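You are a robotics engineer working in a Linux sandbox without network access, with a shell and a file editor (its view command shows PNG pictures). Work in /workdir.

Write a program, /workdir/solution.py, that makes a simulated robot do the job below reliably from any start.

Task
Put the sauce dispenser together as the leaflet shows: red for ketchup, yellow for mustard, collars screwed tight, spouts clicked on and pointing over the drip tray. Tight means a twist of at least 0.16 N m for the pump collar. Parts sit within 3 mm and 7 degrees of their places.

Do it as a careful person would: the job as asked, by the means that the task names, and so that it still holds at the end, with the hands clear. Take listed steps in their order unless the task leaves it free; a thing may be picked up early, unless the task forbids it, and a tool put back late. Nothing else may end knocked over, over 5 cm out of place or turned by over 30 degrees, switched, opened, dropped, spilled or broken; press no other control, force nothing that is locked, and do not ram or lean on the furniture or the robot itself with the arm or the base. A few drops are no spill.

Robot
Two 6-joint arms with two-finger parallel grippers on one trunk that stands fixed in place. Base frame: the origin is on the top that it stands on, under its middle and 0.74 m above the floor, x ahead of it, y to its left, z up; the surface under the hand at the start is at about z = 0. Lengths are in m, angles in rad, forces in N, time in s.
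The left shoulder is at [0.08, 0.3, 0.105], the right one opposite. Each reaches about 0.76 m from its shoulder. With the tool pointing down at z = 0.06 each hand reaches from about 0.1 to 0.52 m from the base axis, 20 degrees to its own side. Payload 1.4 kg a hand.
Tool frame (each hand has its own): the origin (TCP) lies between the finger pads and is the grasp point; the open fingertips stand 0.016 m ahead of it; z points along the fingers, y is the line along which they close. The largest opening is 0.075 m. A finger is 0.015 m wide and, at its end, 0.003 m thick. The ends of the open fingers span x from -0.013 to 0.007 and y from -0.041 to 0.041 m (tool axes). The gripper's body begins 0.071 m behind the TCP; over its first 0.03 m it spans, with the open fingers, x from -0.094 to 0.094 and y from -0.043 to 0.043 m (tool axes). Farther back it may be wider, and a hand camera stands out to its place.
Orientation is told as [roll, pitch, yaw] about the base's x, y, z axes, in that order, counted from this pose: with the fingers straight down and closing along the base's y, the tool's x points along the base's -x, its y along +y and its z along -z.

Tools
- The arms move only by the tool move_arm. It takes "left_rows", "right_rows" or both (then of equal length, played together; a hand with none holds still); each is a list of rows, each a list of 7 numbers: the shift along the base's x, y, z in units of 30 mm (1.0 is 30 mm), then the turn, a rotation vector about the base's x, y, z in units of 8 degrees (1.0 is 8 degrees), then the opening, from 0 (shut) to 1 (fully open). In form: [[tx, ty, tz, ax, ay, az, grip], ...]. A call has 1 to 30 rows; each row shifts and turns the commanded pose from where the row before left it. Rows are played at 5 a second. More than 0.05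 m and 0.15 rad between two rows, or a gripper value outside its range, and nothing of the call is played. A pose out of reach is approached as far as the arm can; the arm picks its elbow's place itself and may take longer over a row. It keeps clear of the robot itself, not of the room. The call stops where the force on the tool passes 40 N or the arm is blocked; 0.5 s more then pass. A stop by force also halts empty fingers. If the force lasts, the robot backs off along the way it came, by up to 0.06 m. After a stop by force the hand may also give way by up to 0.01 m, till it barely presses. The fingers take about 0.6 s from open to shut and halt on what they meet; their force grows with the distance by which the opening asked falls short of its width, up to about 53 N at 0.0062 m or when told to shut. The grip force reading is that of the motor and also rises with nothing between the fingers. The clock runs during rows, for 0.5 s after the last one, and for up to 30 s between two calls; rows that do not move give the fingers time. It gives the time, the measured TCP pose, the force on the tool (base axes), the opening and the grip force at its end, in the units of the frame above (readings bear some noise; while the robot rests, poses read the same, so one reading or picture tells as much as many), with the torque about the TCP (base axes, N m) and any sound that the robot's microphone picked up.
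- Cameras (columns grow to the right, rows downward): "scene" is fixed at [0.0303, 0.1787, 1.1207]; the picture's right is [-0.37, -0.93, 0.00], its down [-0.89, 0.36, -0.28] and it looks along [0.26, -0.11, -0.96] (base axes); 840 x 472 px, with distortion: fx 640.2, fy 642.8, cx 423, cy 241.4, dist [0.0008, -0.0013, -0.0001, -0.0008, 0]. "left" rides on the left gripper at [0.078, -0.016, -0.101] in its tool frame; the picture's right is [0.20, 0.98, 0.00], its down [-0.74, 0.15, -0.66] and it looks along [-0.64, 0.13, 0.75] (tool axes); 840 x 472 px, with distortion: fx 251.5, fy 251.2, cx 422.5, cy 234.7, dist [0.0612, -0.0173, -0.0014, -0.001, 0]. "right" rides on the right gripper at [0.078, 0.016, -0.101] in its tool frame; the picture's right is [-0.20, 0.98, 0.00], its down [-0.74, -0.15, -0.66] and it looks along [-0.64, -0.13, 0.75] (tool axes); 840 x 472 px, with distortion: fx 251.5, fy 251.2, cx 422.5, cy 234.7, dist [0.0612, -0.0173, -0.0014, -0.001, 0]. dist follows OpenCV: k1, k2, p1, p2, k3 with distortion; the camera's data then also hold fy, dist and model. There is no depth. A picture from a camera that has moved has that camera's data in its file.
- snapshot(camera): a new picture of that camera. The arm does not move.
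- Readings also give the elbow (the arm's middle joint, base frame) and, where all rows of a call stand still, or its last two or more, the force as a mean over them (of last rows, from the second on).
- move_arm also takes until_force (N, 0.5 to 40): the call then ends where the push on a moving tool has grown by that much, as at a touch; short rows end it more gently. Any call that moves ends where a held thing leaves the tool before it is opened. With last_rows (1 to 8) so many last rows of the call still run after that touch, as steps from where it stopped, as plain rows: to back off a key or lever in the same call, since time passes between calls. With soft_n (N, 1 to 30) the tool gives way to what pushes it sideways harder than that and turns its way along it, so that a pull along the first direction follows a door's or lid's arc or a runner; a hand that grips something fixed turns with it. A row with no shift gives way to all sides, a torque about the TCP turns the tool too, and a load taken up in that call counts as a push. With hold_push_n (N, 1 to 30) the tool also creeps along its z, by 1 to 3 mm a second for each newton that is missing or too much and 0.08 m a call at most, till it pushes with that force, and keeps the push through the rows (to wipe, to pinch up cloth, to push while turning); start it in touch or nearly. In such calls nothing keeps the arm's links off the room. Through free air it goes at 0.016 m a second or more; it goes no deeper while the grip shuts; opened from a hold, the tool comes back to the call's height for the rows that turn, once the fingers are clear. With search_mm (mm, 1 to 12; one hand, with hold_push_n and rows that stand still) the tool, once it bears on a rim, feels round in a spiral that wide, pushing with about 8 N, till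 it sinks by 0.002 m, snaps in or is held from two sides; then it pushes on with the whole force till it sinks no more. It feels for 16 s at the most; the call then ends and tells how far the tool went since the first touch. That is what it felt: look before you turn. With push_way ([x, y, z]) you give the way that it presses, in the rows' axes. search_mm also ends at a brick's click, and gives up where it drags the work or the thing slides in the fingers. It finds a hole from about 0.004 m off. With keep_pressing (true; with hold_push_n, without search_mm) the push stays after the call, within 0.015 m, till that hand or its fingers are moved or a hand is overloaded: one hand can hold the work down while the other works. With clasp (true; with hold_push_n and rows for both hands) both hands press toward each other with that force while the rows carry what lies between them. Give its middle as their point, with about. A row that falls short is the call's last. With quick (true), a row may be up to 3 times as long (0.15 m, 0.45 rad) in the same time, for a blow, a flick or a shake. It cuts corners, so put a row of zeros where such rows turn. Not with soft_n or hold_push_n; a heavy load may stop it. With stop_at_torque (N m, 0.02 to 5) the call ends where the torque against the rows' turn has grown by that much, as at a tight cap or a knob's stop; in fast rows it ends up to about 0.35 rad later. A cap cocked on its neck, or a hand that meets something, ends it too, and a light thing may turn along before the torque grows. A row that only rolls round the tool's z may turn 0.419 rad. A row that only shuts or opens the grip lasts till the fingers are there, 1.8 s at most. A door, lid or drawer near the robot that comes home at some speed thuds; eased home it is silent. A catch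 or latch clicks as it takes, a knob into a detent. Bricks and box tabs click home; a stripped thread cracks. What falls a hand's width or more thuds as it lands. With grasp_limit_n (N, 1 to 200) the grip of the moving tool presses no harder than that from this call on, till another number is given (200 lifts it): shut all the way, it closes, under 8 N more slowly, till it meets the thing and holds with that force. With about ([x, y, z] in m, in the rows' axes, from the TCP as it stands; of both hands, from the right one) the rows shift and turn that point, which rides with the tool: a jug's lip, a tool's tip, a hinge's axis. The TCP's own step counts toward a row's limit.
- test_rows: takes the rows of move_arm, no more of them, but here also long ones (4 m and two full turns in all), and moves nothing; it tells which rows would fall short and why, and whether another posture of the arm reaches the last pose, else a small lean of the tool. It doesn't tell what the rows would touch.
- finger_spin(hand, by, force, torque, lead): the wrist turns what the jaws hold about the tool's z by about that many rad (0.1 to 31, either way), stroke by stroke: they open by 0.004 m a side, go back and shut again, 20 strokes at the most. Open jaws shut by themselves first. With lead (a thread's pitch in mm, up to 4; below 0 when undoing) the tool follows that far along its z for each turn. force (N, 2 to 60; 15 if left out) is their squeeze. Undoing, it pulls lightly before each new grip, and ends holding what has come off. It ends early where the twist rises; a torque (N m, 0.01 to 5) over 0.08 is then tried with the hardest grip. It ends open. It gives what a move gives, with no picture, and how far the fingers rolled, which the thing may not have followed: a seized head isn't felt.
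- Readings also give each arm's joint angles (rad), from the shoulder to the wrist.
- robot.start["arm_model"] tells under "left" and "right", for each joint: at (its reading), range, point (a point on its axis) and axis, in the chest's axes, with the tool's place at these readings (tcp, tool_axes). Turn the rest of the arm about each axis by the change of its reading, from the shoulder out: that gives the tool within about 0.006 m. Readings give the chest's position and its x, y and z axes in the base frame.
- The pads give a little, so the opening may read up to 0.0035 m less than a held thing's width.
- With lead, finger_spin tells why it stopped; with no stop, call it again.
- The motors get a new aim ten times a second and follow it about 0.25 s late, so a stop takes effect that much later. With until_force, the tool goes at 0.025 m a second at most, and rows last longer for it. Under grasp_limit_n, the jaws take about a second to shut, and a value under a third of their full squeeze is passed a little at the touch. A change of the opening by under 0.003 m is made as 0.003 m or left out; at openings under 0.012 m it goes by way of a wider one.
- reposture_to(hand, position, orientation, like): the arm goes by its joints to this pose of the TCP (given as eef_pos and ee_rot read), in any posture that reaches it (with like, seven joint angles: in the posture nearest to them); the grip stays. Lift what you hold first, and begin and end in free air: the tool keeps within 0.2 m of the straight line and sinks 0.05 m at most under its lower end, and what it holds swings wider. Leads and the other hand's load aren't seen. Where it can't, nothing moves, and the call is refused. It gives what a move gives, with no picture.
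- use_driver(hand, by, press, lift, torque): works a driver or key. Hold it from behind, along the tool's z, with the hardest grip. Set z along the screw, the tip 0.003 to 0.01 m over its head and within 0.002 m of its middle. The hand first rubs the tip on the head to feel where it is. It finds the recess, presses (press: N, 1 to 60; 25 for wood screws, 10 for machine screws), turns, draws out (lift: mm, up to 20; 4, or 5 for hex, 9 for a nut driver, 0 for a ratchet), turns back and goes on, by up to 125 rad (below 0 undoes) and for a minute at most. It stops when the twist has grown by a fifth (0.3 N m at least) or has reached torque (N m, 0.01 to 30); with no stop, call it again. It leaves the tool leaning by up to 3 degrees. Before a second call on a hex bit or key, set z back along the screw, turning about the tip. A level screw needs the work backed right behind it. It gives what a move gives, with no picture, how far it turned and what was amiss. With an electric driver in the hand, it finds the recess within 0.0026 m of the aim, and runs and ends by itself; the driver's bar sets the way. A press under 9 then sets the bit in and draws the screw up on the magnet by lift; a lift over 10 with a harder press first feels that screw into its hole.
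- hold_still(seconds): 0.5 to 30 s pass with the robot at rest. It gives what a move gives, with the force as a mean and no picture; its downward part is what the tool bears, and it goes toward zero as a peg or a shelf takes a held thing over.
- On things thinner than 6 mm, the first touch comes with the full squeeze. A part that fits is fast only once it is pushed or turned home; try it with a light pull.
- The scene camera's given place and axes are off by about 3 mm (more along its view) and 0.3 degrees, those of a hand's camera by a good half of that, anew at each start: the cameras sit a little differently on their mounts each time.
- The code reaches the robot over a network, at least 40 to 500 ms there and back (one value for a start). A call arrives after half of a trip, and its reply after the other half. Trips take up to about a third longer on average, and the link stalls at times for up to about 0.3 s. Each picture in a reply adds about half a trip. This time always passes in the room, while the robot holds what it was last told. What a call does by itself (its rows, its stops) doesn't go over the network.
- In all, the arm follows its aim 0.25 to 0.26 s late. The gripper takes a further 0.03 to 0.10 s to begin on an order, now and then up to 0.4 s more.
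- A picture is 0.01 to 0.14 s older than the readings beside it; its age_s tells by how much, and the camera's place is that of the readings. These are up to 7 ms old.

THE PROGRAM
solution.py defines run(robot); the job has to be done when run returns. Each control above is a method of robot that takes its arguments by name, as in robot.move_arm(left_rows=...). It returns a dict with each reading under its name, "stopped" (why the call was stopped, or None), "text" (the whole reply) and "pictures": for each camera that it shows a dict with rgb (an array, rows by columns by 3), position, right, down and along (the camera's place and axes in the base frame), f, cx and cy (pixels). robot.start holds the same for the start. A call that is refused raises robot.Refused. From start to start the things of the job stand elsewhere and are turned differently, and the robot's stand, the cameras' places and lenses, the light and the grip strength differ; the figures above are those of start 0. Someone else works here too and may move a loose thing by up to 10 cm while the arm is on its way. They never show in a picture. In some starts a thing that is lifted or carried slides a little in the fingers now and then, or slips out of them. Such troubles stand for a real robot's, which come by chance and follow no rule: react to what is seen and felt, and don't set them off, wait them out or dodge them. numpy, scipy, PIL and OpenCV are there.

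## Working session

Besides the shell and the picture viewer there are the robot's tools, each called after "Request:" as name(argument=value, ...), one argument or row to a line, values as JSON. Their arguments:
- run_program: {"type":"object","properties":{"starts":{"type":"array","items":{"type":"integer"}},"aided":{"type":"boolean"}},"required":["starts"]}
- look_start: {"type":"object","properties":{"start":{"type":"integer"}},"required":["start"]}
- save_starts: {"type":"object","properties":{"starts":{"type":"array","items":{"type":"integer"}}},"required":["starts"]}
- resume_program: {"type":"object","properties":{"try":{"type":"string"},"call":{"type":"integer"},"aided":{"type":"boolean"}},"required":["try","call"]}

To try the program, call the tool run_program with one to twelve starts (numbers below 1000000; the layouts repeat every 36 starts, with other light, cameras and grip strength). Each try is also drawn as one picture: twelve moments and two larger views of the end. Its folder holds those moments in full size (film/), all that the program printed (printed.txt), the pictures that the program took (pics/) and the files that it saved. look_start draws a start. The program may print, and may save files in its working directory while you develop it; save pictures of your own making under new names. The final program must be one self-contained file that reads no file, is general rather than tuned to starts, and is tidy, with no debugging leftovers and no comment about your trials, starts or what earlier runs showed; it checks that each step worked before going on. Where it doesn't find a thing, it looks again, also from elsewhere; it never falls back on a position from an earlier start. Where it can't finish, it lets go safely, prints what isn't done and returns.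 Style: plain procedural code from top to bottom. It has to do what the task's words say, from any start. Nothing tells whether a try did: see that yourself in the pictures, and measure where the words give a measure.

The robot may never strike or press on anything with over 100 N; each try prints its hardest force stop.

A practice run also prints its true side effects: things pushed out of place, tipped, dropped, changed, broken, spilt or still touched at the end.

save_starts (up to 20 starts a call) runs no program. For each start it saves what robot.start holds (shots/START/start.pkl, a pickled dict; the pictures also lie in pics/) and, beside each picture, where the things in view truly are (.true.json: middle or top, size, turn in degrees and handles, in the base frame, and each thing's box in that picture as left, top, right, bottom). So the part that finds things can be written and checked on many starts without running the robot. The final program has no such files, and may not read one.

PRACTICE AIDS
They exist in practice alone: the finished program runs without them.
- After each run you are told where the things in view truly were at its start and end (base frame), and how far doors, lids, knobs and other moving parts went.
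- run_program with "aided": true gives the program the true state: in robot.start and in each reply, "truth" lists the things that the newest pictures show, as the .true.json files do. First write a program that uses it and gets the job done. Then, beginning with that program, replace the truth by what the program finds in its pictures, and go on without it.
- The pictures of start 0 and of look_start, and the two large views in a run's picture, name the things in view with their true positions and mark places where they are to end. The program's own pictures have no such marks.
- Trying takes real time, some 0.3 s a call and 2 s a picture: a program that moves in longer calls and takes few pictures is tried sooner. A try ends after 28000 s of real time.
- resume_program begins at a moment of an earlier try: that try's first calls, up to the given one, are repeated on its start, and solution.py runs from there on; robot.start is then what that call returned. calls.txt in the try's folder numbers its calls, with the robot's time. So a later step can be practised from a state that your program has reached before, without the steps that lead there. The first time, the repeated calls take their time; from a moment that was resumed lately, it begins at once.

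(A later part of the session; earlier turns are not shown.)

```bash
cd /workdir && cat src/a_head.py src/b_shapes.py src/c_arm.py
```

```text
"""Assembles the sauce dispenser in the leaflet's order.

Poses are 4x4 matrices in a frame whose z = 0 is the table top. The scene camera maps
the table, the hand cameras calibrate the arms on that map, and every part is then
picked, lined up over its place by sight, fitted and checked.
"""
from itertools import combinations
from types import SimpleNamespace

import cv2
import numpy as np
from scipy import ndimage
from scipy.linalg import block_diag
from scipy.spatial.transform import Rotation

MM, DEG = 0.001, np.pi / 180
SIDE, OTHER = {"left": 1.0, "right": -1.0}, {"left": "right", "right": "left"}
S = SimpleNamespace()  # all that the program knows about the robot and the table


# ---------------------------------------------------------------- geometry

def shift(x=0.0, y=0.0, z=0.0):
    T = np.tile(np.eye(4), np.broadcast(x, y, z).shape + (1, 1))
    T[..., 0, 3], T[..., 1, 3], T[..., 2, 3] = x, y, z
    return T


def turn(axis, angle):
    i, j = {"x": (1, 2), "y": (2, 0), "z": (0, 1)}[axis]
    T = np.tile(np.eye(4), np.shape(angle) + (1, 1))
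    T[..., i, i] = T[..., j, j] = np.cos(angle)
    T[..., j, i], T[..., i, j] = np.sin(angle), -np.sin(angle)
    return T


def pose(place, axes):
    T = shift(*place)
    T[:3, :3] = axes
    return T


def apply(T, points):
    return points @ np.swapaxes(T[..., :3, :3], -1, -2) + (T[..., None, :3, 3] if T.ndim > 2 else T[:3, 3])


def nudged(T, step):
    """T shifted by step[:3] and turned about its own origin by step[3:], in the outer axes."""
    return pose(T[:3, 3] + step[:3], cv2.Rodrigues(np.array(step[3:], float))[0] @ T[:3, :3])


def difference(T, origin):
    """The step that nudges origin to T."""
    return np.r_[T[:3, 3] - origin[:3, 3], Rotation.from_matrix(T[:3, :3] @ origin[:3, :3].T).as_rotvec()]


def axes_along(direction):
    z = direction / norm(direction)
    x = np.cross([0, 1, 0] if abs(z[1]) < 0.9 else [1, 0, 0], z)
    x /= norm(x)
    return np.array([x, np.cross(z, x), z]).T


def heading(T):
    return np.arctan2(T[1, 0], T[0, 0])


def leaning(T):
    return np.arccos(np.clip(T[2, 2], -1, 1))


inv, norm = np.linalg.inv, np.linalg.norm
DOWN = turn("y", np.pi)


# ---------------------------------------------------------------- the parts' shapes (mm)

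def solid(form, T, size):
    return SimpleNamespace(form=form, T=T, back=inv(T), size=np.array(size, float) * MM)


def cylinder(radius, z0, z1, x=0, y=0, top=None):
    return solid("cylinder", shift(x * MM, y * MM, z0 * MM), [radius, top or radius, z1 - z0])


def tube(radius, a, b):
    along = np.subtract(b, a)
    return solid("cylinder", pose(np.multiply(a, MM), axes_along(along)), [radius, radius, norm(along)])


def box(low, high):
    return solid("box", shift(*np.add(low, high) / 2 * MM), np.subtract(high, low) / 2)


def ring(radius, z, x=0, y=0):
    return solid("ring", shift(x * MM, y * MM, z * MM), [radius])


def coil(radius, wire, z):
    return solid("coil", shift(z=z * MM), [radius, wire])


def rim(x, y, z):
    return solid("rim", shift(z=z * MM), [x, y, 0])


SHAPES = {
    "dispenser": [box([-115, -18.4, 0], [115, 81.6, 90]), box([-99, -81.3, 0], [99, -18.4, 9])]
    + [s for x in (-60, 60) for s in (cylinder(24, 90, 104, x, 31.6), ring(18.4, 104, x, 31.6))],
    "tray": [box([-94, -24, 2.5], [94, 24, 22]), rim(92, 22, 22)],
    "barrel": [cylinder(18, 2.3, 75), cylinder(23, 75, 79), cylinder(18, 79, 97), ring(13.9, 97),
               cylinder(15.8, 0, 2.3, top=18)],
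    "ball": [solid("sphere", shift(z=9.5 * MM), [9.5])],
    "spring": [cylinder(13, 0, 40)],
    "plunger": [cylinder(10.8, 0, 2.3, top=13), cylinder(13, 2.3, 16), cylinder(6.8, 16, 78), cylinder(6.8, 78, 80, top=5)],
    "collar": [cylinder(29, 0, 18.7), cylinder(29, 18.7, 23, top=23.7), cylinder(23.7, 23, 40), ring(7.4, 40)],
    "spout": [cylinder(17, 0, 26), cylinder(17, 26, 30, top=14), tube(4.2, [0, 0, 19.5], [0, -73, 19.5]),
              tube(4.2, [0, -73, 19.5], [0, -81, 9.3])],
    "rest": [box([-50, -20, 0], [50, 20, 14])],
}
LABELS = {"red": box([-105, -18.7, 50], [-15, -18.4, 75]), "yellow": box([15, -18.7, 50], [105, -18.4, 75])}
SHAPES["dispenser"] += LABELS.values()
COILS = [coil(12, 1, z) for z in np.linspace(1, 39, 7)]  # what is seen of a spring
PLACES = {"front": shift(0, -51.5 * MM), "red": shift(-60 * MM, 31.6 * MM), "yellow": shift(60 * MM, 31.6 * MM)}

ANGLES = (np.arange(48) + 0.5) * 2 * np.pi / 48
CIRCLE = np.c_[np.cos(ANGLES), np.sin(ANGLES), 0 * ANGLES]
CORNERS = np.array([[x, y, z] for x in (-1, 1) for y in (-1, 1) for z in (-1, 1)], float)
BOX_EDGES = [(a, b) for a in CORNERS for b in CORNERS if (b >= a).all() and (b - a).sum() == 2]
RIM_EDGES = [(a, b) for a, b in BOX_EDGES if b[2] < 0]


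def corners(s):
    """Points whose convex hull is the solid."""
    if s.form == "box":
        return apply(s.T, np.vstack([np.linspace(a, b, 9) for a, b in BOX_EDGES]) * s.size)
    if s.form == "sphere":
        return apply(s.T, np.vstack([CIRCLE[::3] * np.cos(a) + [0, 0, np.sin(a)] for a in np.arange(-3, 4) / 2]) * s.size)
    return apply(s.T, np.vstack([CIRCLE[::2] * s.size[0], CIRCLE[::2] * s.size[1] + [0, 0, s.size[2]]]))


SOLIDS = {kind: [s for s in shape if s.form not in ("ring", "rim")] for kind, shape in SHAPES.items()}  # the others are mere edges
HULLS = {kind: [corners(s) for s in solids] for kind, solids in SOLIDS.items()}
POINTS = {kind: np.vstack(hulls) for kind, hulls in HULLS.items()}
MIDDLE = {kind: (points.min(0) + points.max(0)) / 2 for kind, points in POINTS.items()}
RADIUS = {kind: norm(points - MIDDLE[kind], axis=1).max() for kind, points in POINTS.items()}


def distance_to(kind, points):
    """Signed distance of points (in the part's frame) from the part."""
    nearest = np.full(points.shape[:-1], np.inf)
    for s in SOLIDS[kind]:
        p = apply(s.back, points)
        if s.form == "box":
            d = abs(p) - s.size
        elif s.form == "sphere":
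            d = norm(p, axis=-1, keepdims=True) - s.size
        else:
            d = np.stack([norm(p[..., :2], axis=-1) - s.size[:2].max(), abs(p[..., 2] - s.size[2] / 2) - s.size[2] / 2], -1)
        nearest = np.minimum(nearest, norm(np.maximum(d, 0), axis=-1) + np.minimum(d.max(-1), 0))
    return nearest


def hides(kind, points, eye):
    """Which points the part hides from the eye (all in the part's frame)."""
    hidden = np.zeros(len(points), bool)
    for s in SOLIDS[kind]:
        p = apply(s.back, points)
        ray = apply(s.back, eye) - p + 1e-12
        enter, leave = np.zeros(len(p)), np.ones(len(p))
        slabs = []
        if s.form == "box":
            slabs = [(k, 2e-5 - s.size[k], s.size[k] - 2e-5) for k in range(3)]
        else:
            n = 3 if s.form == "sphere" else 2
            a, b = (ray[:, :n] ** 2).sum(1), (p[:, :n] * ray[:, :n]).sum(1)
            root = np.sqrt(np.maximum(b * b - a * ((p[:, :n] ** 2).sum(1) - (s.size[:2].min() - 2e-4) ** 2), 0))
            enter, leave = np.maximum(enter, (-b - root) / a), np.minimum(leave, (root - b) / a)
            if n == 2:
                slabs = [(2, 2e-5, s.size[2] - 2e-5)]
        for k, low, high in slabs:
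            t0, t1 = (low - p[:, k]) / ray[:, k], (high - p[:, k]) / ray[:, k]
            enter, leave = np.maximum(enter, np.minimum(t0, t1)), np.minimum(leave, np.maximum(t0, t1))
        hidden |= leave > enter + 1e-6
    return hidden


def mirrored_horizon(eye):
    """On a mirror ball of radius 1: the border of the part that doesn't show the table."""
    normals = eye / norm(eye) + CIRCLE
    return normals / norm(normals, axis=1, keepdims=True)


def outline(kind, eye):
    """The part's edges and silhouette as seen from the eye: points, and steps to their neighbours."""
    points, steps = [], []
    for s in COILS if kind == "spring" else SHAPES[kind]:
        e = apply(s.back, eye)
        rings, lines = [], []
        if s.form == "ring":
            rings = [CIRCLE * s.size]
        elif s.form == "coil":
            across = np.cross(CIRCLE[:, [1, 0, 2]] * [-1, 1, 0], CIRCLE * s.size[0] - e)
            rings = [CIRCLE * s.size[0] + side * s.size[1] * across / norm(across, axis=1, keepdims=True) for side in (-1, 1)]
        elif s.form == "sphere":
            rings = [mirrored_horizon(e) * s.size]
        elif s.form in ("box", "rim"):
            lines = np.array(BOX_EDGES if s.form == "box" else RIM_EDGES) * s.size
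        else:
            rings = [CIRCLE * s.size[0], CIRCLE * s.size[1] + [0, 0, s.size[2]]]
            for side in (-1, 1):
                a = np.arctan2(e[1], e[0]) + side * np.arccos(min(1, s.size[0] / (norm(e[:2]) + 1e-9)))
                out = np.array([np.cos(a), np.sin(a), 0])
                lines.append((out * s.size[0], out * s.size[1] + [0, 0, s.size[2]]))
        for r in rings:
            points.append(apply(s.T, r))
            steps.append((np.roll(r, -1, 0) - np.roll(r, 1, 0)) / 2 @ s.T[:3, :3].T)
        for a, b in lines:
            n = min(int(norm(b - a) / (2.5 * MM)), 40)
            if n:
                points.append(apply(s.T, a + (b - a) * (np.arange(n)[:, None] + 0.5) / n))
                steps.append(np.tile(s.T[:3, :3] @ (b - a) / n, (n, 1)))
    return np.vstack(points), np.vstack(steps)


def new_thing(kind, colour):
    """state is loose, held or fitted; a fitted part has a place, and a seat in the dispenser's frame."""
    return SimpleNamespace(kind=kind, colour=colour, T=np.eye(4), state="loose", place=None)


def middle_of(thing):
    return apply(thing.T, MIDDLE[thing.kind])


# ---------------------------------------------------------------- the arms

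# Joints: base, shoulder, elbow, wrist pitch, wrist yaw, roll.
SHOULDER, UPPER_ARM, FOREARM, FOREARM_BEND, WRIST = shift(0.02, 0, 0.1053), 0.264, 0.2522, 0.2405, 0.0742
TCP_ON_WRIST = shift(0.0445, 0, 0.166)
JOINT_LOW = np.array([-2.58, -1.535, 0.3, -1.535, -1.535, -2.059])
JOINT_HIGH = np.array([2.58, 2.059, 3.05, 1.535, 1.535, 2.059])
FRICTION = np.array([6.5, 22, 17, 22, 15, 11]) * 1e-3  # how far a moving joint trails its command
DROOP = np.array([0, -4, 1, -1, 0, 0]) * 1e-3  # where the command lies when friction bears nothing
KICK = np.array([14, 40, 31, 39, 30, 24]) * 1e-3  # the short pulse that just frees a joint
JUMP = np.array([3, 3.5, 4, 2.5, 2, 2.5]) * 1e-3  # how unevenly it then moves
STIFFNESS = np.array([80, 80, 80, 10, 10, 10.0])
SAG = np.array([0.4, 0.4, 0.7]) * DEG
FULL_OPENING = 0.075
# Calibration of an arm: joint offsets, shift of its base, shift and turn of its camera.
ARM_DOUBT = np.r_[np.array([0.5, 0.5, 0.5, 3, 3, 3]) * DEG, [15 * MM] * 3, [1.5 * MM] * 3, [0.2 * DEG] * 3]


def base_of(hand):
    return np.array([0.06, 0.3 * SIDE[hand], 0.0])


def links(hand, q):
    """Frames at the shoulder, the elbow, the wrist's pitch joint, its middle, and the tool."""
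    shoulder = shift(*base_of(hand)) @ turn("z", q[..., 0]) @ SHOULDER @ turn("y", q[..., 1])
    elbow = shoulder @ shift(z=UPPER_ARM) @ turn("y", q[..., 2] - FOREARM_BEND)
    pitch = elbow @ shift(z=FOREARM) @ turn("y", q[..., 3] + FOREARM_BEND)
    wrist = pitch @ shift(z=WRIST)
    return shoulder, elbow, pitch, wrist, wrist @ turn("x", -q[..., 4]) @ turn("z", -q[..., 5]) @ TCP_ON_WRIST


def solve_joints(hand, T):
    """Inverse of links(); NaN where the pose is out of reach."""
    w = (T @ inv(TCP_ON_WRIST))[..., :3, 3] - base_of(hand)
    swing = np.arctan2(w[..., 1], w[..., 0])
    local = turn("z", -swing) @ T
    pitch = np.arctan2(local[..., 0, 2], local[..., 2, 2]) % (2 * np.pi)
    x = np.hypot(w[..., 0], w[..., 1]) - SHOULDER[0, 3] - WRIST * np.sin(pitch)
    z = w[..., 2] - SHOULDER[2, 3] - WRIST * np.cos(pitch)
    cosine = (x * x + z * z - UPPER_ARM ** 2 - FOREARM ** 2) / (2 * UPPER_ARM * FOREARM)
    bend = np.arccos(np.where(abs(cosine) < 1, cosine, np.nan))
    lift = np.arctan2(x, z) - np.arctan2(FOREARM * np.sin(bend), UPPER_ARM + FOREARM * np.cos(bend))
    return np.stack([swing, lift, bend + FOREARM_BEND, pitch - lift - bend - FOREARM_BEND,
                     np.arcsin(np.clip(local[..., 1, 2], -1, 1)), -np.arctan2(local[..., 1, 0], local[..., 1, 1])], -1)


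def joint_room(q):
    return np.nan_to_num(np.minimum(q - JOINT_LOW, JOINT_HIGH - q).min(-1), nan=-1.0)


def joint_error(q, calibration):
    """True joint angles less the read ones."""
    lever = np.sin(np.cumsum(q[..., 1:4], -1) - [0, FOREARM_BEND, 0])
    error = np.zeros(q.shape) + calibration[:6]
    error[..., 1:4] += SAG * lever @ np.array([[0.6, 0, 0], [0.4, 1, 0], [0, 0, 1]])
    return error


def true_links(hand, q, calibration=None):
    calibration = S.calibration[hand] if calibration is None else calibration
    base = S.slack[hand] @ shift(*calibration[6:9])
    return [base @ T for T in links(hand, q + joint_error(q, calibration))]


def tool_at(hand, q):
    return true_links(hand, q)[-1]


def joints_for(hand, T):
    """The joint readings at which the tool truly stands at T."""
    calibration = S.calibration[hand]
    q = solve_joints(hand, shift(*-calibration[6:9]) @ inv(S.slack[hand]) @ T)
    return q - joint_error(q - joint_error(q, calibration), calibration)


def camera_at(hand, q, calibration):
    return true_links(hand, q, calibration)[-1] @ nudged(S.mount[hand], calibration[9:])


def jacobian(hand, point):
    """How a point that rides on the tool shifts and turns with each joint."""
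    frames = tool_at(hand, S.q[hand] + np.vstack([np.zeros(6), np.eye(6) * 1e-5])) @ shift(*point)
    return np.array([difference(T, frames[0]) for T in frames[1:]]).T / 1e-5


# Balls (x, y, z, radius in mm) that fill the robot. A finger's y counts from its pad.
FINGER_BALLS = np.array([[2, 1, 12, 4], [2, 1, 3, 5], [-7, 1, 2, 5], [1, 2, -12, 7], [-14, 2, -12, 7],
                         [-2, 5, -28, 10], [-20, 5, -28, 10], [-5, 10, -45, 13], [-28, 10, -45, 13],
                         [-7, 12, -60, 14], [-30, 12, -60, 14], [-55, 12, -62, 14]]) * MM
BODY_BALLS = np.array([[x, y, -80, 18] for x in (-10, -44, -78) for y in (-28, 0, 28)]
                      + [[-44.5, 0, z, 34] for z in (-112, -140, -170)]
                      + [[84, -17, -107, 17], [52, -12, -114, 11], [25, -8, -120, 11], [0, -4, -125, 11]]) * MM
LINK_BALLS = [np.array(balls) * MM for balls in (
    [[0, 0, -50, 48], [0, 0, 0, 50], [0, 0, 60, 42], [0, 0, 115, 38], [0, 0, 170, 42], [0, 0, 220, 52]],
    [[0, 0, 0, 54], [-40, 0, 40, 45], [-45, 0, 90, 38], [-32, 0, 140, 36], [-18, 0, 190, 38]],
    [[0, 0, 0, 46]], [[-55, 0, -5, 42]])]
ARM_BALL_COUNT = sum(len(balls) for balls in LINK_BALLS)
TRUNK_BALLS = np.array([[0, 0, 15, 52]] + [[min(0, (100 - z) * 0.325), 0, z, 42 if z < 120 else 30] for z in range(60, 900, 30)]) * MM


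def hand_balls(hand, opening):
    finger = FINGER_BALLS + [0, opening / 2, 0, 0]
    return np.vstack([finger, finger * [1, -1, 1, 1], BODY_BALLS * [1, SIDE[hand], 1, 1]])


def arm_balls(hand, q, on_tool):
    groups = LINK_BALLS + [on_tool]
    centres = [apply(T, balls[:, :3]) for T, balls in zip(true_links(hand, q), groups)]
    return np.concatenate(centres, -2), np.concatenate([balls[:, 3] for balls in groups])
```

```bash
cd /workdir && cat src/d_motion.py src/e_sight.py
```

```text
# ---------------------------------------------------------------- moving

def read_pose(reply, hand):
    axes = Rotation.from_euler("xyz", reply[hand + "_ee_rot"]).as_matrix()
    return pose(reply[hand + "_eef_pos"], axes) @ DOWN


def take_readings(reply):
    S.reply = reply
    S.snaps += "snap" in reply["text"] or "click" in reply["text"]
    for hand in SIDE:
        S.q[hand] = solve_joints(hand, read_pose(reply, hand))
        S.opening[hand] = reply[hand + "_opening"]
        if S.held[hand]:
            S.held[hand].T = tool_now(hand) @ S.held[hand].in_hand


def begin(robot):
    S.robot, S.snaps, S.scene_error, S.room = robot, 0, np.zeros(6), np.ones(MAP_SIZE)
    S.things, S.missing, S.ghosts, S.failed = [], [new_thing(*wanted) for wanted in WANTED], [], []
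    S.dispenser = S.missing[0]
    S.q, S.opening, S.held, S.synced = {}, {}, dict.fromkeys(SIDE), dict.fromkeys(SIDE, False)
    S.grip = dict.fromkeys(SIDE, 1.0)
    S.kick = {hand: np.array([KICK, KICK]) for hand in SIDE}
    S.calibration = {hand: np.zeros(15) for hand in SIDE}
    S.slack = {hand: np.eye(4) for hand in SIDE}  # what the last picture showed of an arm's remaining error
    take_readings(robot.start)
    S.home, S.command = dict(S.q), dict(S.q)
    S.mount = {hand: inv(read_pose(robot.start, hand)) @ camera_pose(robot.start["pictures"][hand]) for hand in SIDE}


def tool_now(hand):
    return tool_at(hand, S.q[hand])


def rows_through(hand, commands):
    """Rows of move_arm that take the commanded joint angles through the given ones."""
    rows, before = [], S.command[hand]
    for q in np.clip(commands, JOINT_LOW + 0.004, JOINT_HIGH - 0.004):
        for count in range(1, 200):
            poses = links(hand, np.linspace(before, q, count + 1))[-1]
            shifts = np.diff(poses[:, :3, 3], axis=0)
            turns = Rotation.from_matrix(poses[1:, :3, :3] @ np.swapaxes(poses[:-1, :3, :3], 1, 2)).as_rotvec()
            if norm(shifts, axis=1).max() < 0.048 and norm(turns, axis=1).max() < 0.145:
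                break
        rows += np.c_[shifts / 0.03, turns / (8 * DEG), [S.grip[hand]] * count].tolist()
        before = q
    S.command[hand] = before
    return rows


def send(hand, commands, **options):
    """Plays joint commands. False if the call was cut short; the command is then no longer known."""
    rows = rows_through(hand, commands)
    for k in range(0, len(rows), 30):
        take_readings(S.robot.move_arm(**{hand + "_rows": rows[k:k + 30]}, **options))
        if S.reply["stopped"] or (abs(S.q[hand] - S.command[hand]) > 0.35).any():
            S.command[hand], S.synced[hand] = S.q[hand].copy(), False
            return False
    return True


def resync(hand):
    """Where the command isn't known: commands the pose that the hand has."""
    if S.synced[hand]:
        return
    q = np.clip(S.q[hand], JOINT_LOW + 0.05, JOINT_HIGH - 0.05)
    T = links(hand, q)[-1]
    angles = Rotation.from_matrix((T @ inv(DOWN))[:3, :3]).as_euler("xyz")
    try:
        take_readings(S.robot.reposture_to(hand=hand, position=T[:3, 3].tolist(), orientation=angles.tolist(),
                                           like=S.reply[hand + "_joint angles"]))
    except S.robot.Refused:
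        return
    S.command[hand], S.synced[hand] = q, True


def leading(hand, path):
    """Commands for a path of joint readings, each leading its joint by the friction."""
    before, lead, commands = S.q[hand], np.zeros(6), []
    for q in path:
        moving = abs(q - before) > 2.5e-3
        lead = np.where(moving, np.sign(q - before) * FRICTION, lead)
        before = np.where(moving, q, before)
        commands.append(q + lead)
    return np.array(commands + commands[-1:]) + DROOP


def follow(hand, path):
    """Moves along a path of joint readings. The last command lies where friction holds the joints best."""
    resync(hand)
    return send(hand, [*leading(hand, path), path[-1] + DROOP])


def relax(hand):
    resync(hand)
    send(hand, [S.q[hand] + DROOP])


def line_to(hand, goal, step=12 * MM):
    """Joint readings along the straight line to the goal, or None if it leaves the arm's reach."""
    start = tool_now(hand)
    whole = difference(goal, start)
    count = int(max(norm(whole[:3]) / step, norm(whole[3:]) / (6 * step))) + 1
    path = joints_for(hand, np.array([nudged(start, whole * min(k / (count - 0.6), 1)) for k in range(1, count + 1)]))
    return path if joint_room(path).min() > -0.03 else None


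def glide(hand, goal, step=12 * MM):
    path = line_to(hand, goal, step)
    return path is not None and follow(hand, path)


def pulse(hand, steps):
    """Jogs joints by small steps: a short command past their stiction, then back to rest."""
    resync(hand)
    start, way = S.q[hand], np.sign(steps)
    which = (way > 0).astype(int), np.arange(6)
    rest = start + DROOP + steps
    send(hand, [rest + way * S.kick[hand][which], rest])
    short = (start + steps - S.q[hand]) * way
    S.kick[hand][which] = np.clip(S.kick[hand][which] + np.clip(0.8 * short, -4e-3, 4e-3), 0.6 * KICK, 1.6 * KICK)


JOINT_SETS = [list(joints) for n in (1, 2, 3, 4) for joints in combinations(range(6), n)]


def trim(hand, goal, point, weights):
    """Brings a point of the tool nearer to where the goal pose has it, by the joints that do so most surely.

    weights (6x6) says how much each part of the error matters.
    """
    J = weights @ jacobian(hand, point)
    wanted = weights @ difference(goal @ shift(*point), tool_now(hand) @ shift(*point))
    options = []
    for joints in JOINT_SETS:
        steps = np.zeros(6)
        steps[joints] = np.linalg.lstsq(J[:, joints], wanted, rcond=None)[0]
        scatter = norm(J, axis=0) * (steps != 0) * (JUMP + 0.2 * abs(steps))
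        options.append((norm(J @ steps - wanted) ** 2 + 0.5 * scatter @ scatter, steps))
    steps = min(options, key=lambda option: option[0])[1]
    pulse(hand, steps * min(1, 0.03 / abs(steps).max()))


def settle(hand, goal, within=1.5 * MM, tries=6):
    """Brings the tool to the goal by its readings. True if it gets that close."""
    weights = np.diag([1, 1, 1, 0.03, 0.03, 0.03])
    for attempt in range(tries + 1):
        miss = norm(weights @ difference(goal, tool_now(hand)))
        if miss < within or attempt == tries:
            return miss < within
        if miss > 9 * MM:
            glide(hand, goal)
        else:
            trim(hand, goal, np.zeros(3), weights)


def set_grip(hand, opening, force=200):
    S.grip[hand] = float(np.clip(opening / FULL_OPENING, 0, 1))
    take_readings(S.robot.move_arm(**{hand + "_rows": [[0.0] * 6 + [S.grip[hand]]] * 2}, grasp_limit_n=force))


# ---------------------------------------------------------------- pictures

FINGER_HULLS = [np.array(points) * MM for points in (
    [[7, 0, 16], [7, 3, 16], [-4, 0, 15], [-4, 3, 15], [8, 0, -15], [8, 7, -15], [-22, 0, -15], [-22, 7, -15]],
    [[8, 0, -15], [8, 7, -15], [-22, 0, -15], [-22, 7, -15], [8, 25, -53], [8, 26, -70], [8, 0, -70], [-55, 0, -70],
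     [-55, 26, -70]])]
BODY_HULL = corners(box([-94, -48, -110], [8, 48, -63]))


def camera_pose(picture):
    axes = np.array([picture["right"], picture["down"], picture["along"]]).T
    return pose(picture["position"], Rotation.from_matrix(axes).as_matrix())


def project(view, points):
    p = (points - view.T[:3, 3]) @ view.T[:3, :3]
    xy = p[..., :2] / np.maximum(p[..., 2:], 1e-3)
    x, y = xy[..., 0], xy[..., 1]
    k1, k2, p1, p2, k3 = view.dist
    r2 = np.minimum(x * x + y * y, 4.2)
    scale = 1 + r2 * (k1 + r2 * (k2 + r2 * k3))
    bent = np.stack([x * scale + 2 * p1 * x * y + p2 * (r2 + 2 * x * x),
                     y * scale + p1 * (r2 + 2 * y * y) + 2 * p2 * x * y], -1)
    return np.clip(bent * view.f + view.centre, -3000, 3000)


def depth_in(view, points):
    return (points - view.T[:3, 3]) @ view.T[:3, 2]


def at_pixels(image, pixels, outside=0):
    x, y = np.round(pixels[..., 0]).astype(int), np.round(pixels[..., 1]).astype(int)
    inside = (x >= 2) & (y >= 2) & (x < image.shape[1] - 2) & (y < image.shape[0] - 2)
    return np.where(inside, image[y * inside, x * inside], outside)


def paint(mask, pixels):
    cv2.fillConvexPoly(mask, cv2.convexHull(np.round(pixels * 16).astype(np.int32)), 1, shift=4)


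def robot_mask(view):
    """The pixels that the robot may cover."""
    mask = np.zeros(view.image.shape[:2], np.uint8)
    groups = [(TRUNK_BALLS[:, :3], TRUNK_BALLS[:, 3])]
    for hand in SIDE:
        centres, radii = arm_balls(hand, S.q[hand], hand_balls(hand, S.opening[hand]))
        if hand == view.camera:
            tool = view.T @ inv(nudged(S.mount[hand], S.calibration[hand][9:]))
            fingers = [(hull + [0, S.opening[hand] / 2, 0]) * [1, s, 1] for hull in FINGER_HULLS for s in (-1, 1)]
            for hull in fingers + [BODY_HULL]:
                paint(mask, project(view, apply(tool, hull)))
            centres, radii = centres[:6], radii[:6]
        else:
            radii = radii + np.where(np.arange(len(radii)) < ARM_BALL_COUNT, 15, 8) * MM
        groups.append((centres, radii))
        plate = base_of(hand) + CORNERS * [0.04, 0.105, 0.002]
        if depth_in(view, plate).min() > 0.02:
            paint(mask, project(view, plate))
    for centres, radii in groups:
        for centre, radius in zip(centres - view.T[:3, 3], radii):
            if centre @ view.T[:3, 2] > 1.2 * radius:
                rim = CIRCLE[::3] @ axes_along(centre).T * radius / np.sqrt(1 - (radius / norm(centre)) ** 2)
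                paint(mask, project(view, view.T[:3, 3] + centre + rim))
    return cv2.dilate(mask, np.ones((3, 3) if view.camera == "scene" else (7, 7))) > 0


def view_of(camera, picture):
    view = SimpleNamespace(camera=camera, image=cv2.GaussianBlur(picture["rgb"].astype(np.float32), (0, 0), 0.6),
                           f=np.array([picture["f"], picture.get("fy", picture["f"])]),
                           centre=np.array([picture["cx"], picture["cy"]]), dist=picture.get("dist", np.zeros(5)),
                           given=camera_pose(picture), tones=None)
    if camera == "scene":
        view.T = nudged(view.given, S.scene_error)
    else:
        view.q = S.q[camera] = solve_joints(camera, view.given @ inv(S.mount[camera]))
        view.T = camera_at(camera, view.q, S.calibration[camera])
        if S.held[camera]:
            S.held[camera].T = tool_now(camera) @ S.held[camera].in_hand
    view.robot = robot_mask(view)
    view.n = D.n  #DEV
    return view


def look(camera):
    return view_of(camera, S.robot.snapshot(camera=camera)["pictures"][camera])


# ---------------------------------------------------------------- fitting shapes to edges

SWELL, TRUST = 0.4, 1.0
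SHINY = ("ball", "spring")  # only the outermost edges of these can be trusted


def in_the_way(view, points, but):
    """Which points other things hide."""
    eye, hidden = view.T[:3, 3], np.zeros(len(points), bool)
    rays = (points - eye) / norm(points - eye, axis=1, keepdims=True)
    for thing in S.things:
        near = norm(np.cross(rays, middle_of(thing) - eye), axis=1) < RADIUS[thing.kind]
        if thing is not but and near.any():
            back = inv(thing.T)
            hidden[near] |= hides(thing.kind, apply(back, points[near]), apply(back, eye))
    return hidden


def edge_offsets(view, pixels, normals, reach, outermost):
    """Along each normal: the distance to the likeliest edge in the picture, and its strength."""
    pitch = 0.5 if reach <= 6 else 1.0
    along = np.arange(-reach - 1, reach + 1.01, pitch)
    profile = 0
    for side in (-1, 0, 1):
        grid = ((pixels + side * normals[:, ::-1] * [1, -1])[:, None] + along[:, None] * normals[:, None]).astype(np.float32)
        profile = profile + cv2.remap(view.image, grid, None, cv2.INTER_LINEAR, borderMode=cv2.BORDER_REPLICATE) / 3
    slope = norm(profile[:, 2:] - profile[:, :-2], axis=2) / (2 * pitch)
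    before, here, after, along = slope[:, :-2], slope[:, 1:-1], slope[:, 2:], along[2:-2]
    merit = ((here >= before) & (here > after)) * np.sqrt(here)
    merit = np.minimum(merit, 3) * np.exp(along / 2 / reach) if outermost else merit * np.exp(-(along / reach) ** 2)
    best = np.arange(len(pixels)), merit.argmax(1)
    a, b, c = before[best], here[best], after[best]
    return along[best[1]] + pitch * np.clip(0.5 * (a - c) / np.minimum(a - 2 * b + c, -1e-6), -0.5, 0.5), b * (merit[best] > 0)


def sharp_edges(kind, points, steps, eye):
    """Of a part's edges, those with something farther off behind them: its silhouette, and the near inside of the tray's rim."""
    across = np.cross(steps, points - eye)
    sides = (points - eye) @ (across / norm(across, axis=1, keepdims=True)).T
    sharp = np.minimum(sides.max(0), -sides.min(0)) < 0.3 * MM
    if kind == "tray":
        inner = (abs(points[:, :2]) < POINTS[kind].max(0)[:2] - MM).all(1)
        sharp = np.where(inner, across[:, 2] * np.cross(steps, points)[:, 2] < 0, sharp)
    return sharp


def edge_terms(view, thing, pivot, reach):
    """For the thing's visible edges: how they move as it shifts and turns about the pivot, and where the picture has them."""
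    eye = apply(inv(thing.T), view.T[:3, 3])
    local, steps = outline(thing.kind, eye)
    points = apply(thing.T, local)
    pixels = project(view, points)
    seen = ~at_pixels(view.robot, pixels, True)
    if seen.sum() < 8:
        return None
    tangents = (project(view, points + 0.1 * steps @ thing.T[:3, :3].T) - pixels) * 10
    length = norm(tangents, axis=1) + 1e-9
    normals = tangents[:, ::-1] * [1, -1] / length[:, None]
    normals *= np.sign(((pixels - pixels.mean(0)) * normals).sum(1, keepdims=True))
    if thing.kind in ("tray", "ball"):
        seen &= sharp_edges(thing.kind, local, steps, eye)
    if thing.kind != "spring":
        seen[seen] = ~hides(thing.kind, local[seen], eye)
    seen[seen] = ~in_the_way(view, points[seen], thing)
    if seen.sum() < 8:
        return None
    points, pixels, normals = points[seen], pixels[seen], normals[seen]
    pull = np.stack([((project(view, points + 1e-5 * e) - pixels) * normals).sum(1) / 1e-5 for e in np.eye(3)], 1)
    offsets, strength = edge_offsets(view, pixels, normals, reach, thing.kind == "ball")
    return SimpleNamespace(J=np.c_[pull, np.cross(points - pivot, pull)], offsets=offsets, strength=strength,
                           points=points, pixels=pixels, normals=normals, spacing=np.minimum(length[seen] / 3, 1))


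def all_edges(view, things, pivot, reach):
    found = [terms for terms in (edge_terms(view, thing, pivot, reach) for thing in things) if terms]
    return found and SimpleNamespace(**{name: np.concatenate([getattr(t, name) for t in found]) for name in vars(found[0])})


def edge_scorer(view, things):
    """The things' visible edge points, and a function that rates pixels for them by the edges that the picture has near there."""
    terms = all_edges(view, things, np.zeros(3), 2)
    if not terms:
        return np.zeros((0, 3)), lambda pixels: pixels.sum((-1, -2))
    dx, dy = (cv2.Sobel(view.image, -1, *d) / 8 for d in ((1, 0), (0, 1)))
    maps = [cv2.GaussianBlur(np.minimum(norm(dx * np.cos(a) + dy * np.sin(a), axis=2), 8), (0, 0), 3) for a in np.arange(4) * np.pi / 4]
    maps = np.array([m - across for m, across in zip(maps, maps[2:] + maps[:2])]) * ~view.robot
    bins = np.round(np.arctan2(terms.normals[::2, 1], terms.normals[::2, 0]) * 4 / np.pi).astype(int) % 4

    def rate(pixels):
        x, y = np.moveaxis(np.clip(pixels, 0, np.array(maps.shape[:0:-1]) - 1).astype(int), -1, 0)
        return maps[bins, y, x] @ terms.spacing[::2]

    return terms.points[::2], rate


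def confirmed(found):
    """The share of the expected edges that the picture shows."""
    return sum(t.spacing @ ((abs(t.offsets) < 0.9) & (t.strength > 2.5)) for t in found) / (1 + sum(t.spacing.sum() for t in found))


def robust(terms, residuals, reach):
    return terms.spacing * np.minimum(terms.strength / 8, 1) ** 2 / 0.6 ** 2 / (1 + (residuals / (0.35 * reach)) ** 2) ** 2


def refine(view, things, frame, doubt, start=np.zeros(6), reaches=(5, 3, 2, 2)):
    """The motion that lays the things, moved as one, over the picture's edges.

    doubt is the spread of its shift (mm) and turn (degrees) in the frame's axes, about the
    frame's origin. Also gives the share of the expected edges that the picture then confirms.
    """
    axes = np.kron(np.eye(2), frame[:3, :3])
    belief = block_diag(axes @ np.diag(np.multiply(doubt, [MM] * 3 + [DEG] * 3) ** -2) @ axes.T, SWELL ** -2)
    moved, x, match = SimpleNamespace(**vars(view)), np.array(start), 0.0
    for reach in reaches:
        moved.T = frame @ inv(nudged(frame, x)) @ view.T
        terms = all_edges(moved, things, frame[:3, 3], reach)
        if not terms:
            break
        J, step = np.c_[terms.J, np.ones(len(terms.J))], np.zeros(7)
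        for _ in range(4):
            weighted = J.T * robust(terms, terms.offsets - J @ step, reach) * TRUST
            step = np.linalg.solve(weighted @ J + belief, weighted @ terms.offsets - belief @ np.r_[x, 0])
        terms.offsets -= np.clip(step[6], -0.5, 0.5)
        x, match = x + step[:6], confirmed([terms])
    return nudged(frame, x) @ inv(frame), match


def likely_starts(view, things, frame, doubt):
    """Of many motions within about twice the doubt, some unlike ones that lay the things over edges."""
    points, rate = edge_scorer(view, things)
    spread = np.where(np.greater(doubt, 1), doubt, 0) * ([2 * MM] * 3 + [2 * DEG] * 3)
    steps = np.random.default_rng(0).normal(size=(4000, 6)) * spread @ np.kron(np.eye(2), frame[:3, :3].T)
    pixels = project(view, points + steps[:, None, :3] + np.cross(steps[:, None, 3:], points - frame[:3, 3]))
    chosen = []
    for k in np.argsort(-rate(pixels))[:150 if len(points) else 0]:
        if len(chosen) < 8 and all(norm(pixels[k] - pixels[other], axis=1).mean() > 5 for other in chosen):
            chosen.append(k)
    return steps[chosen]


def refit(view, things, frame, doubt, start, enough=0.65):
    """refine(), but where the fit is poor it is tried again from other starts."""
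    fits = [refine(view, things, frame, doubt, start, (7, 4, 2, 2))]
    if fits[0][1] < enough:
        fits += [refine(view, things, frame, np.multiply(doubt, 2), other, (7, 4, 2, 2)) for other in likely_starts(view, things, frame, doubt)]
        log("    refit", things[0].kind, np.round([fit[1] for fit in fits], 2))  #DEV
    best = max(fits, key=lambda fit: fit[1])
    return best if best[1] > fits[0][1] + 0.05 else fits[0]


def fit_near(view, thing, nominal, frame, doubt, enough=0.55):
    """Fits the thing to the picture, from where it is believed to be and drawn toward the nominal pose."""
    start = difference(thing.T @ inv(nominal) @ frame, frame)
    thing.T = nominal
    motion, match = refit(view, [thing], frame, doubt, start, enough)
    thing.T = motion @ nominal
    return match
```

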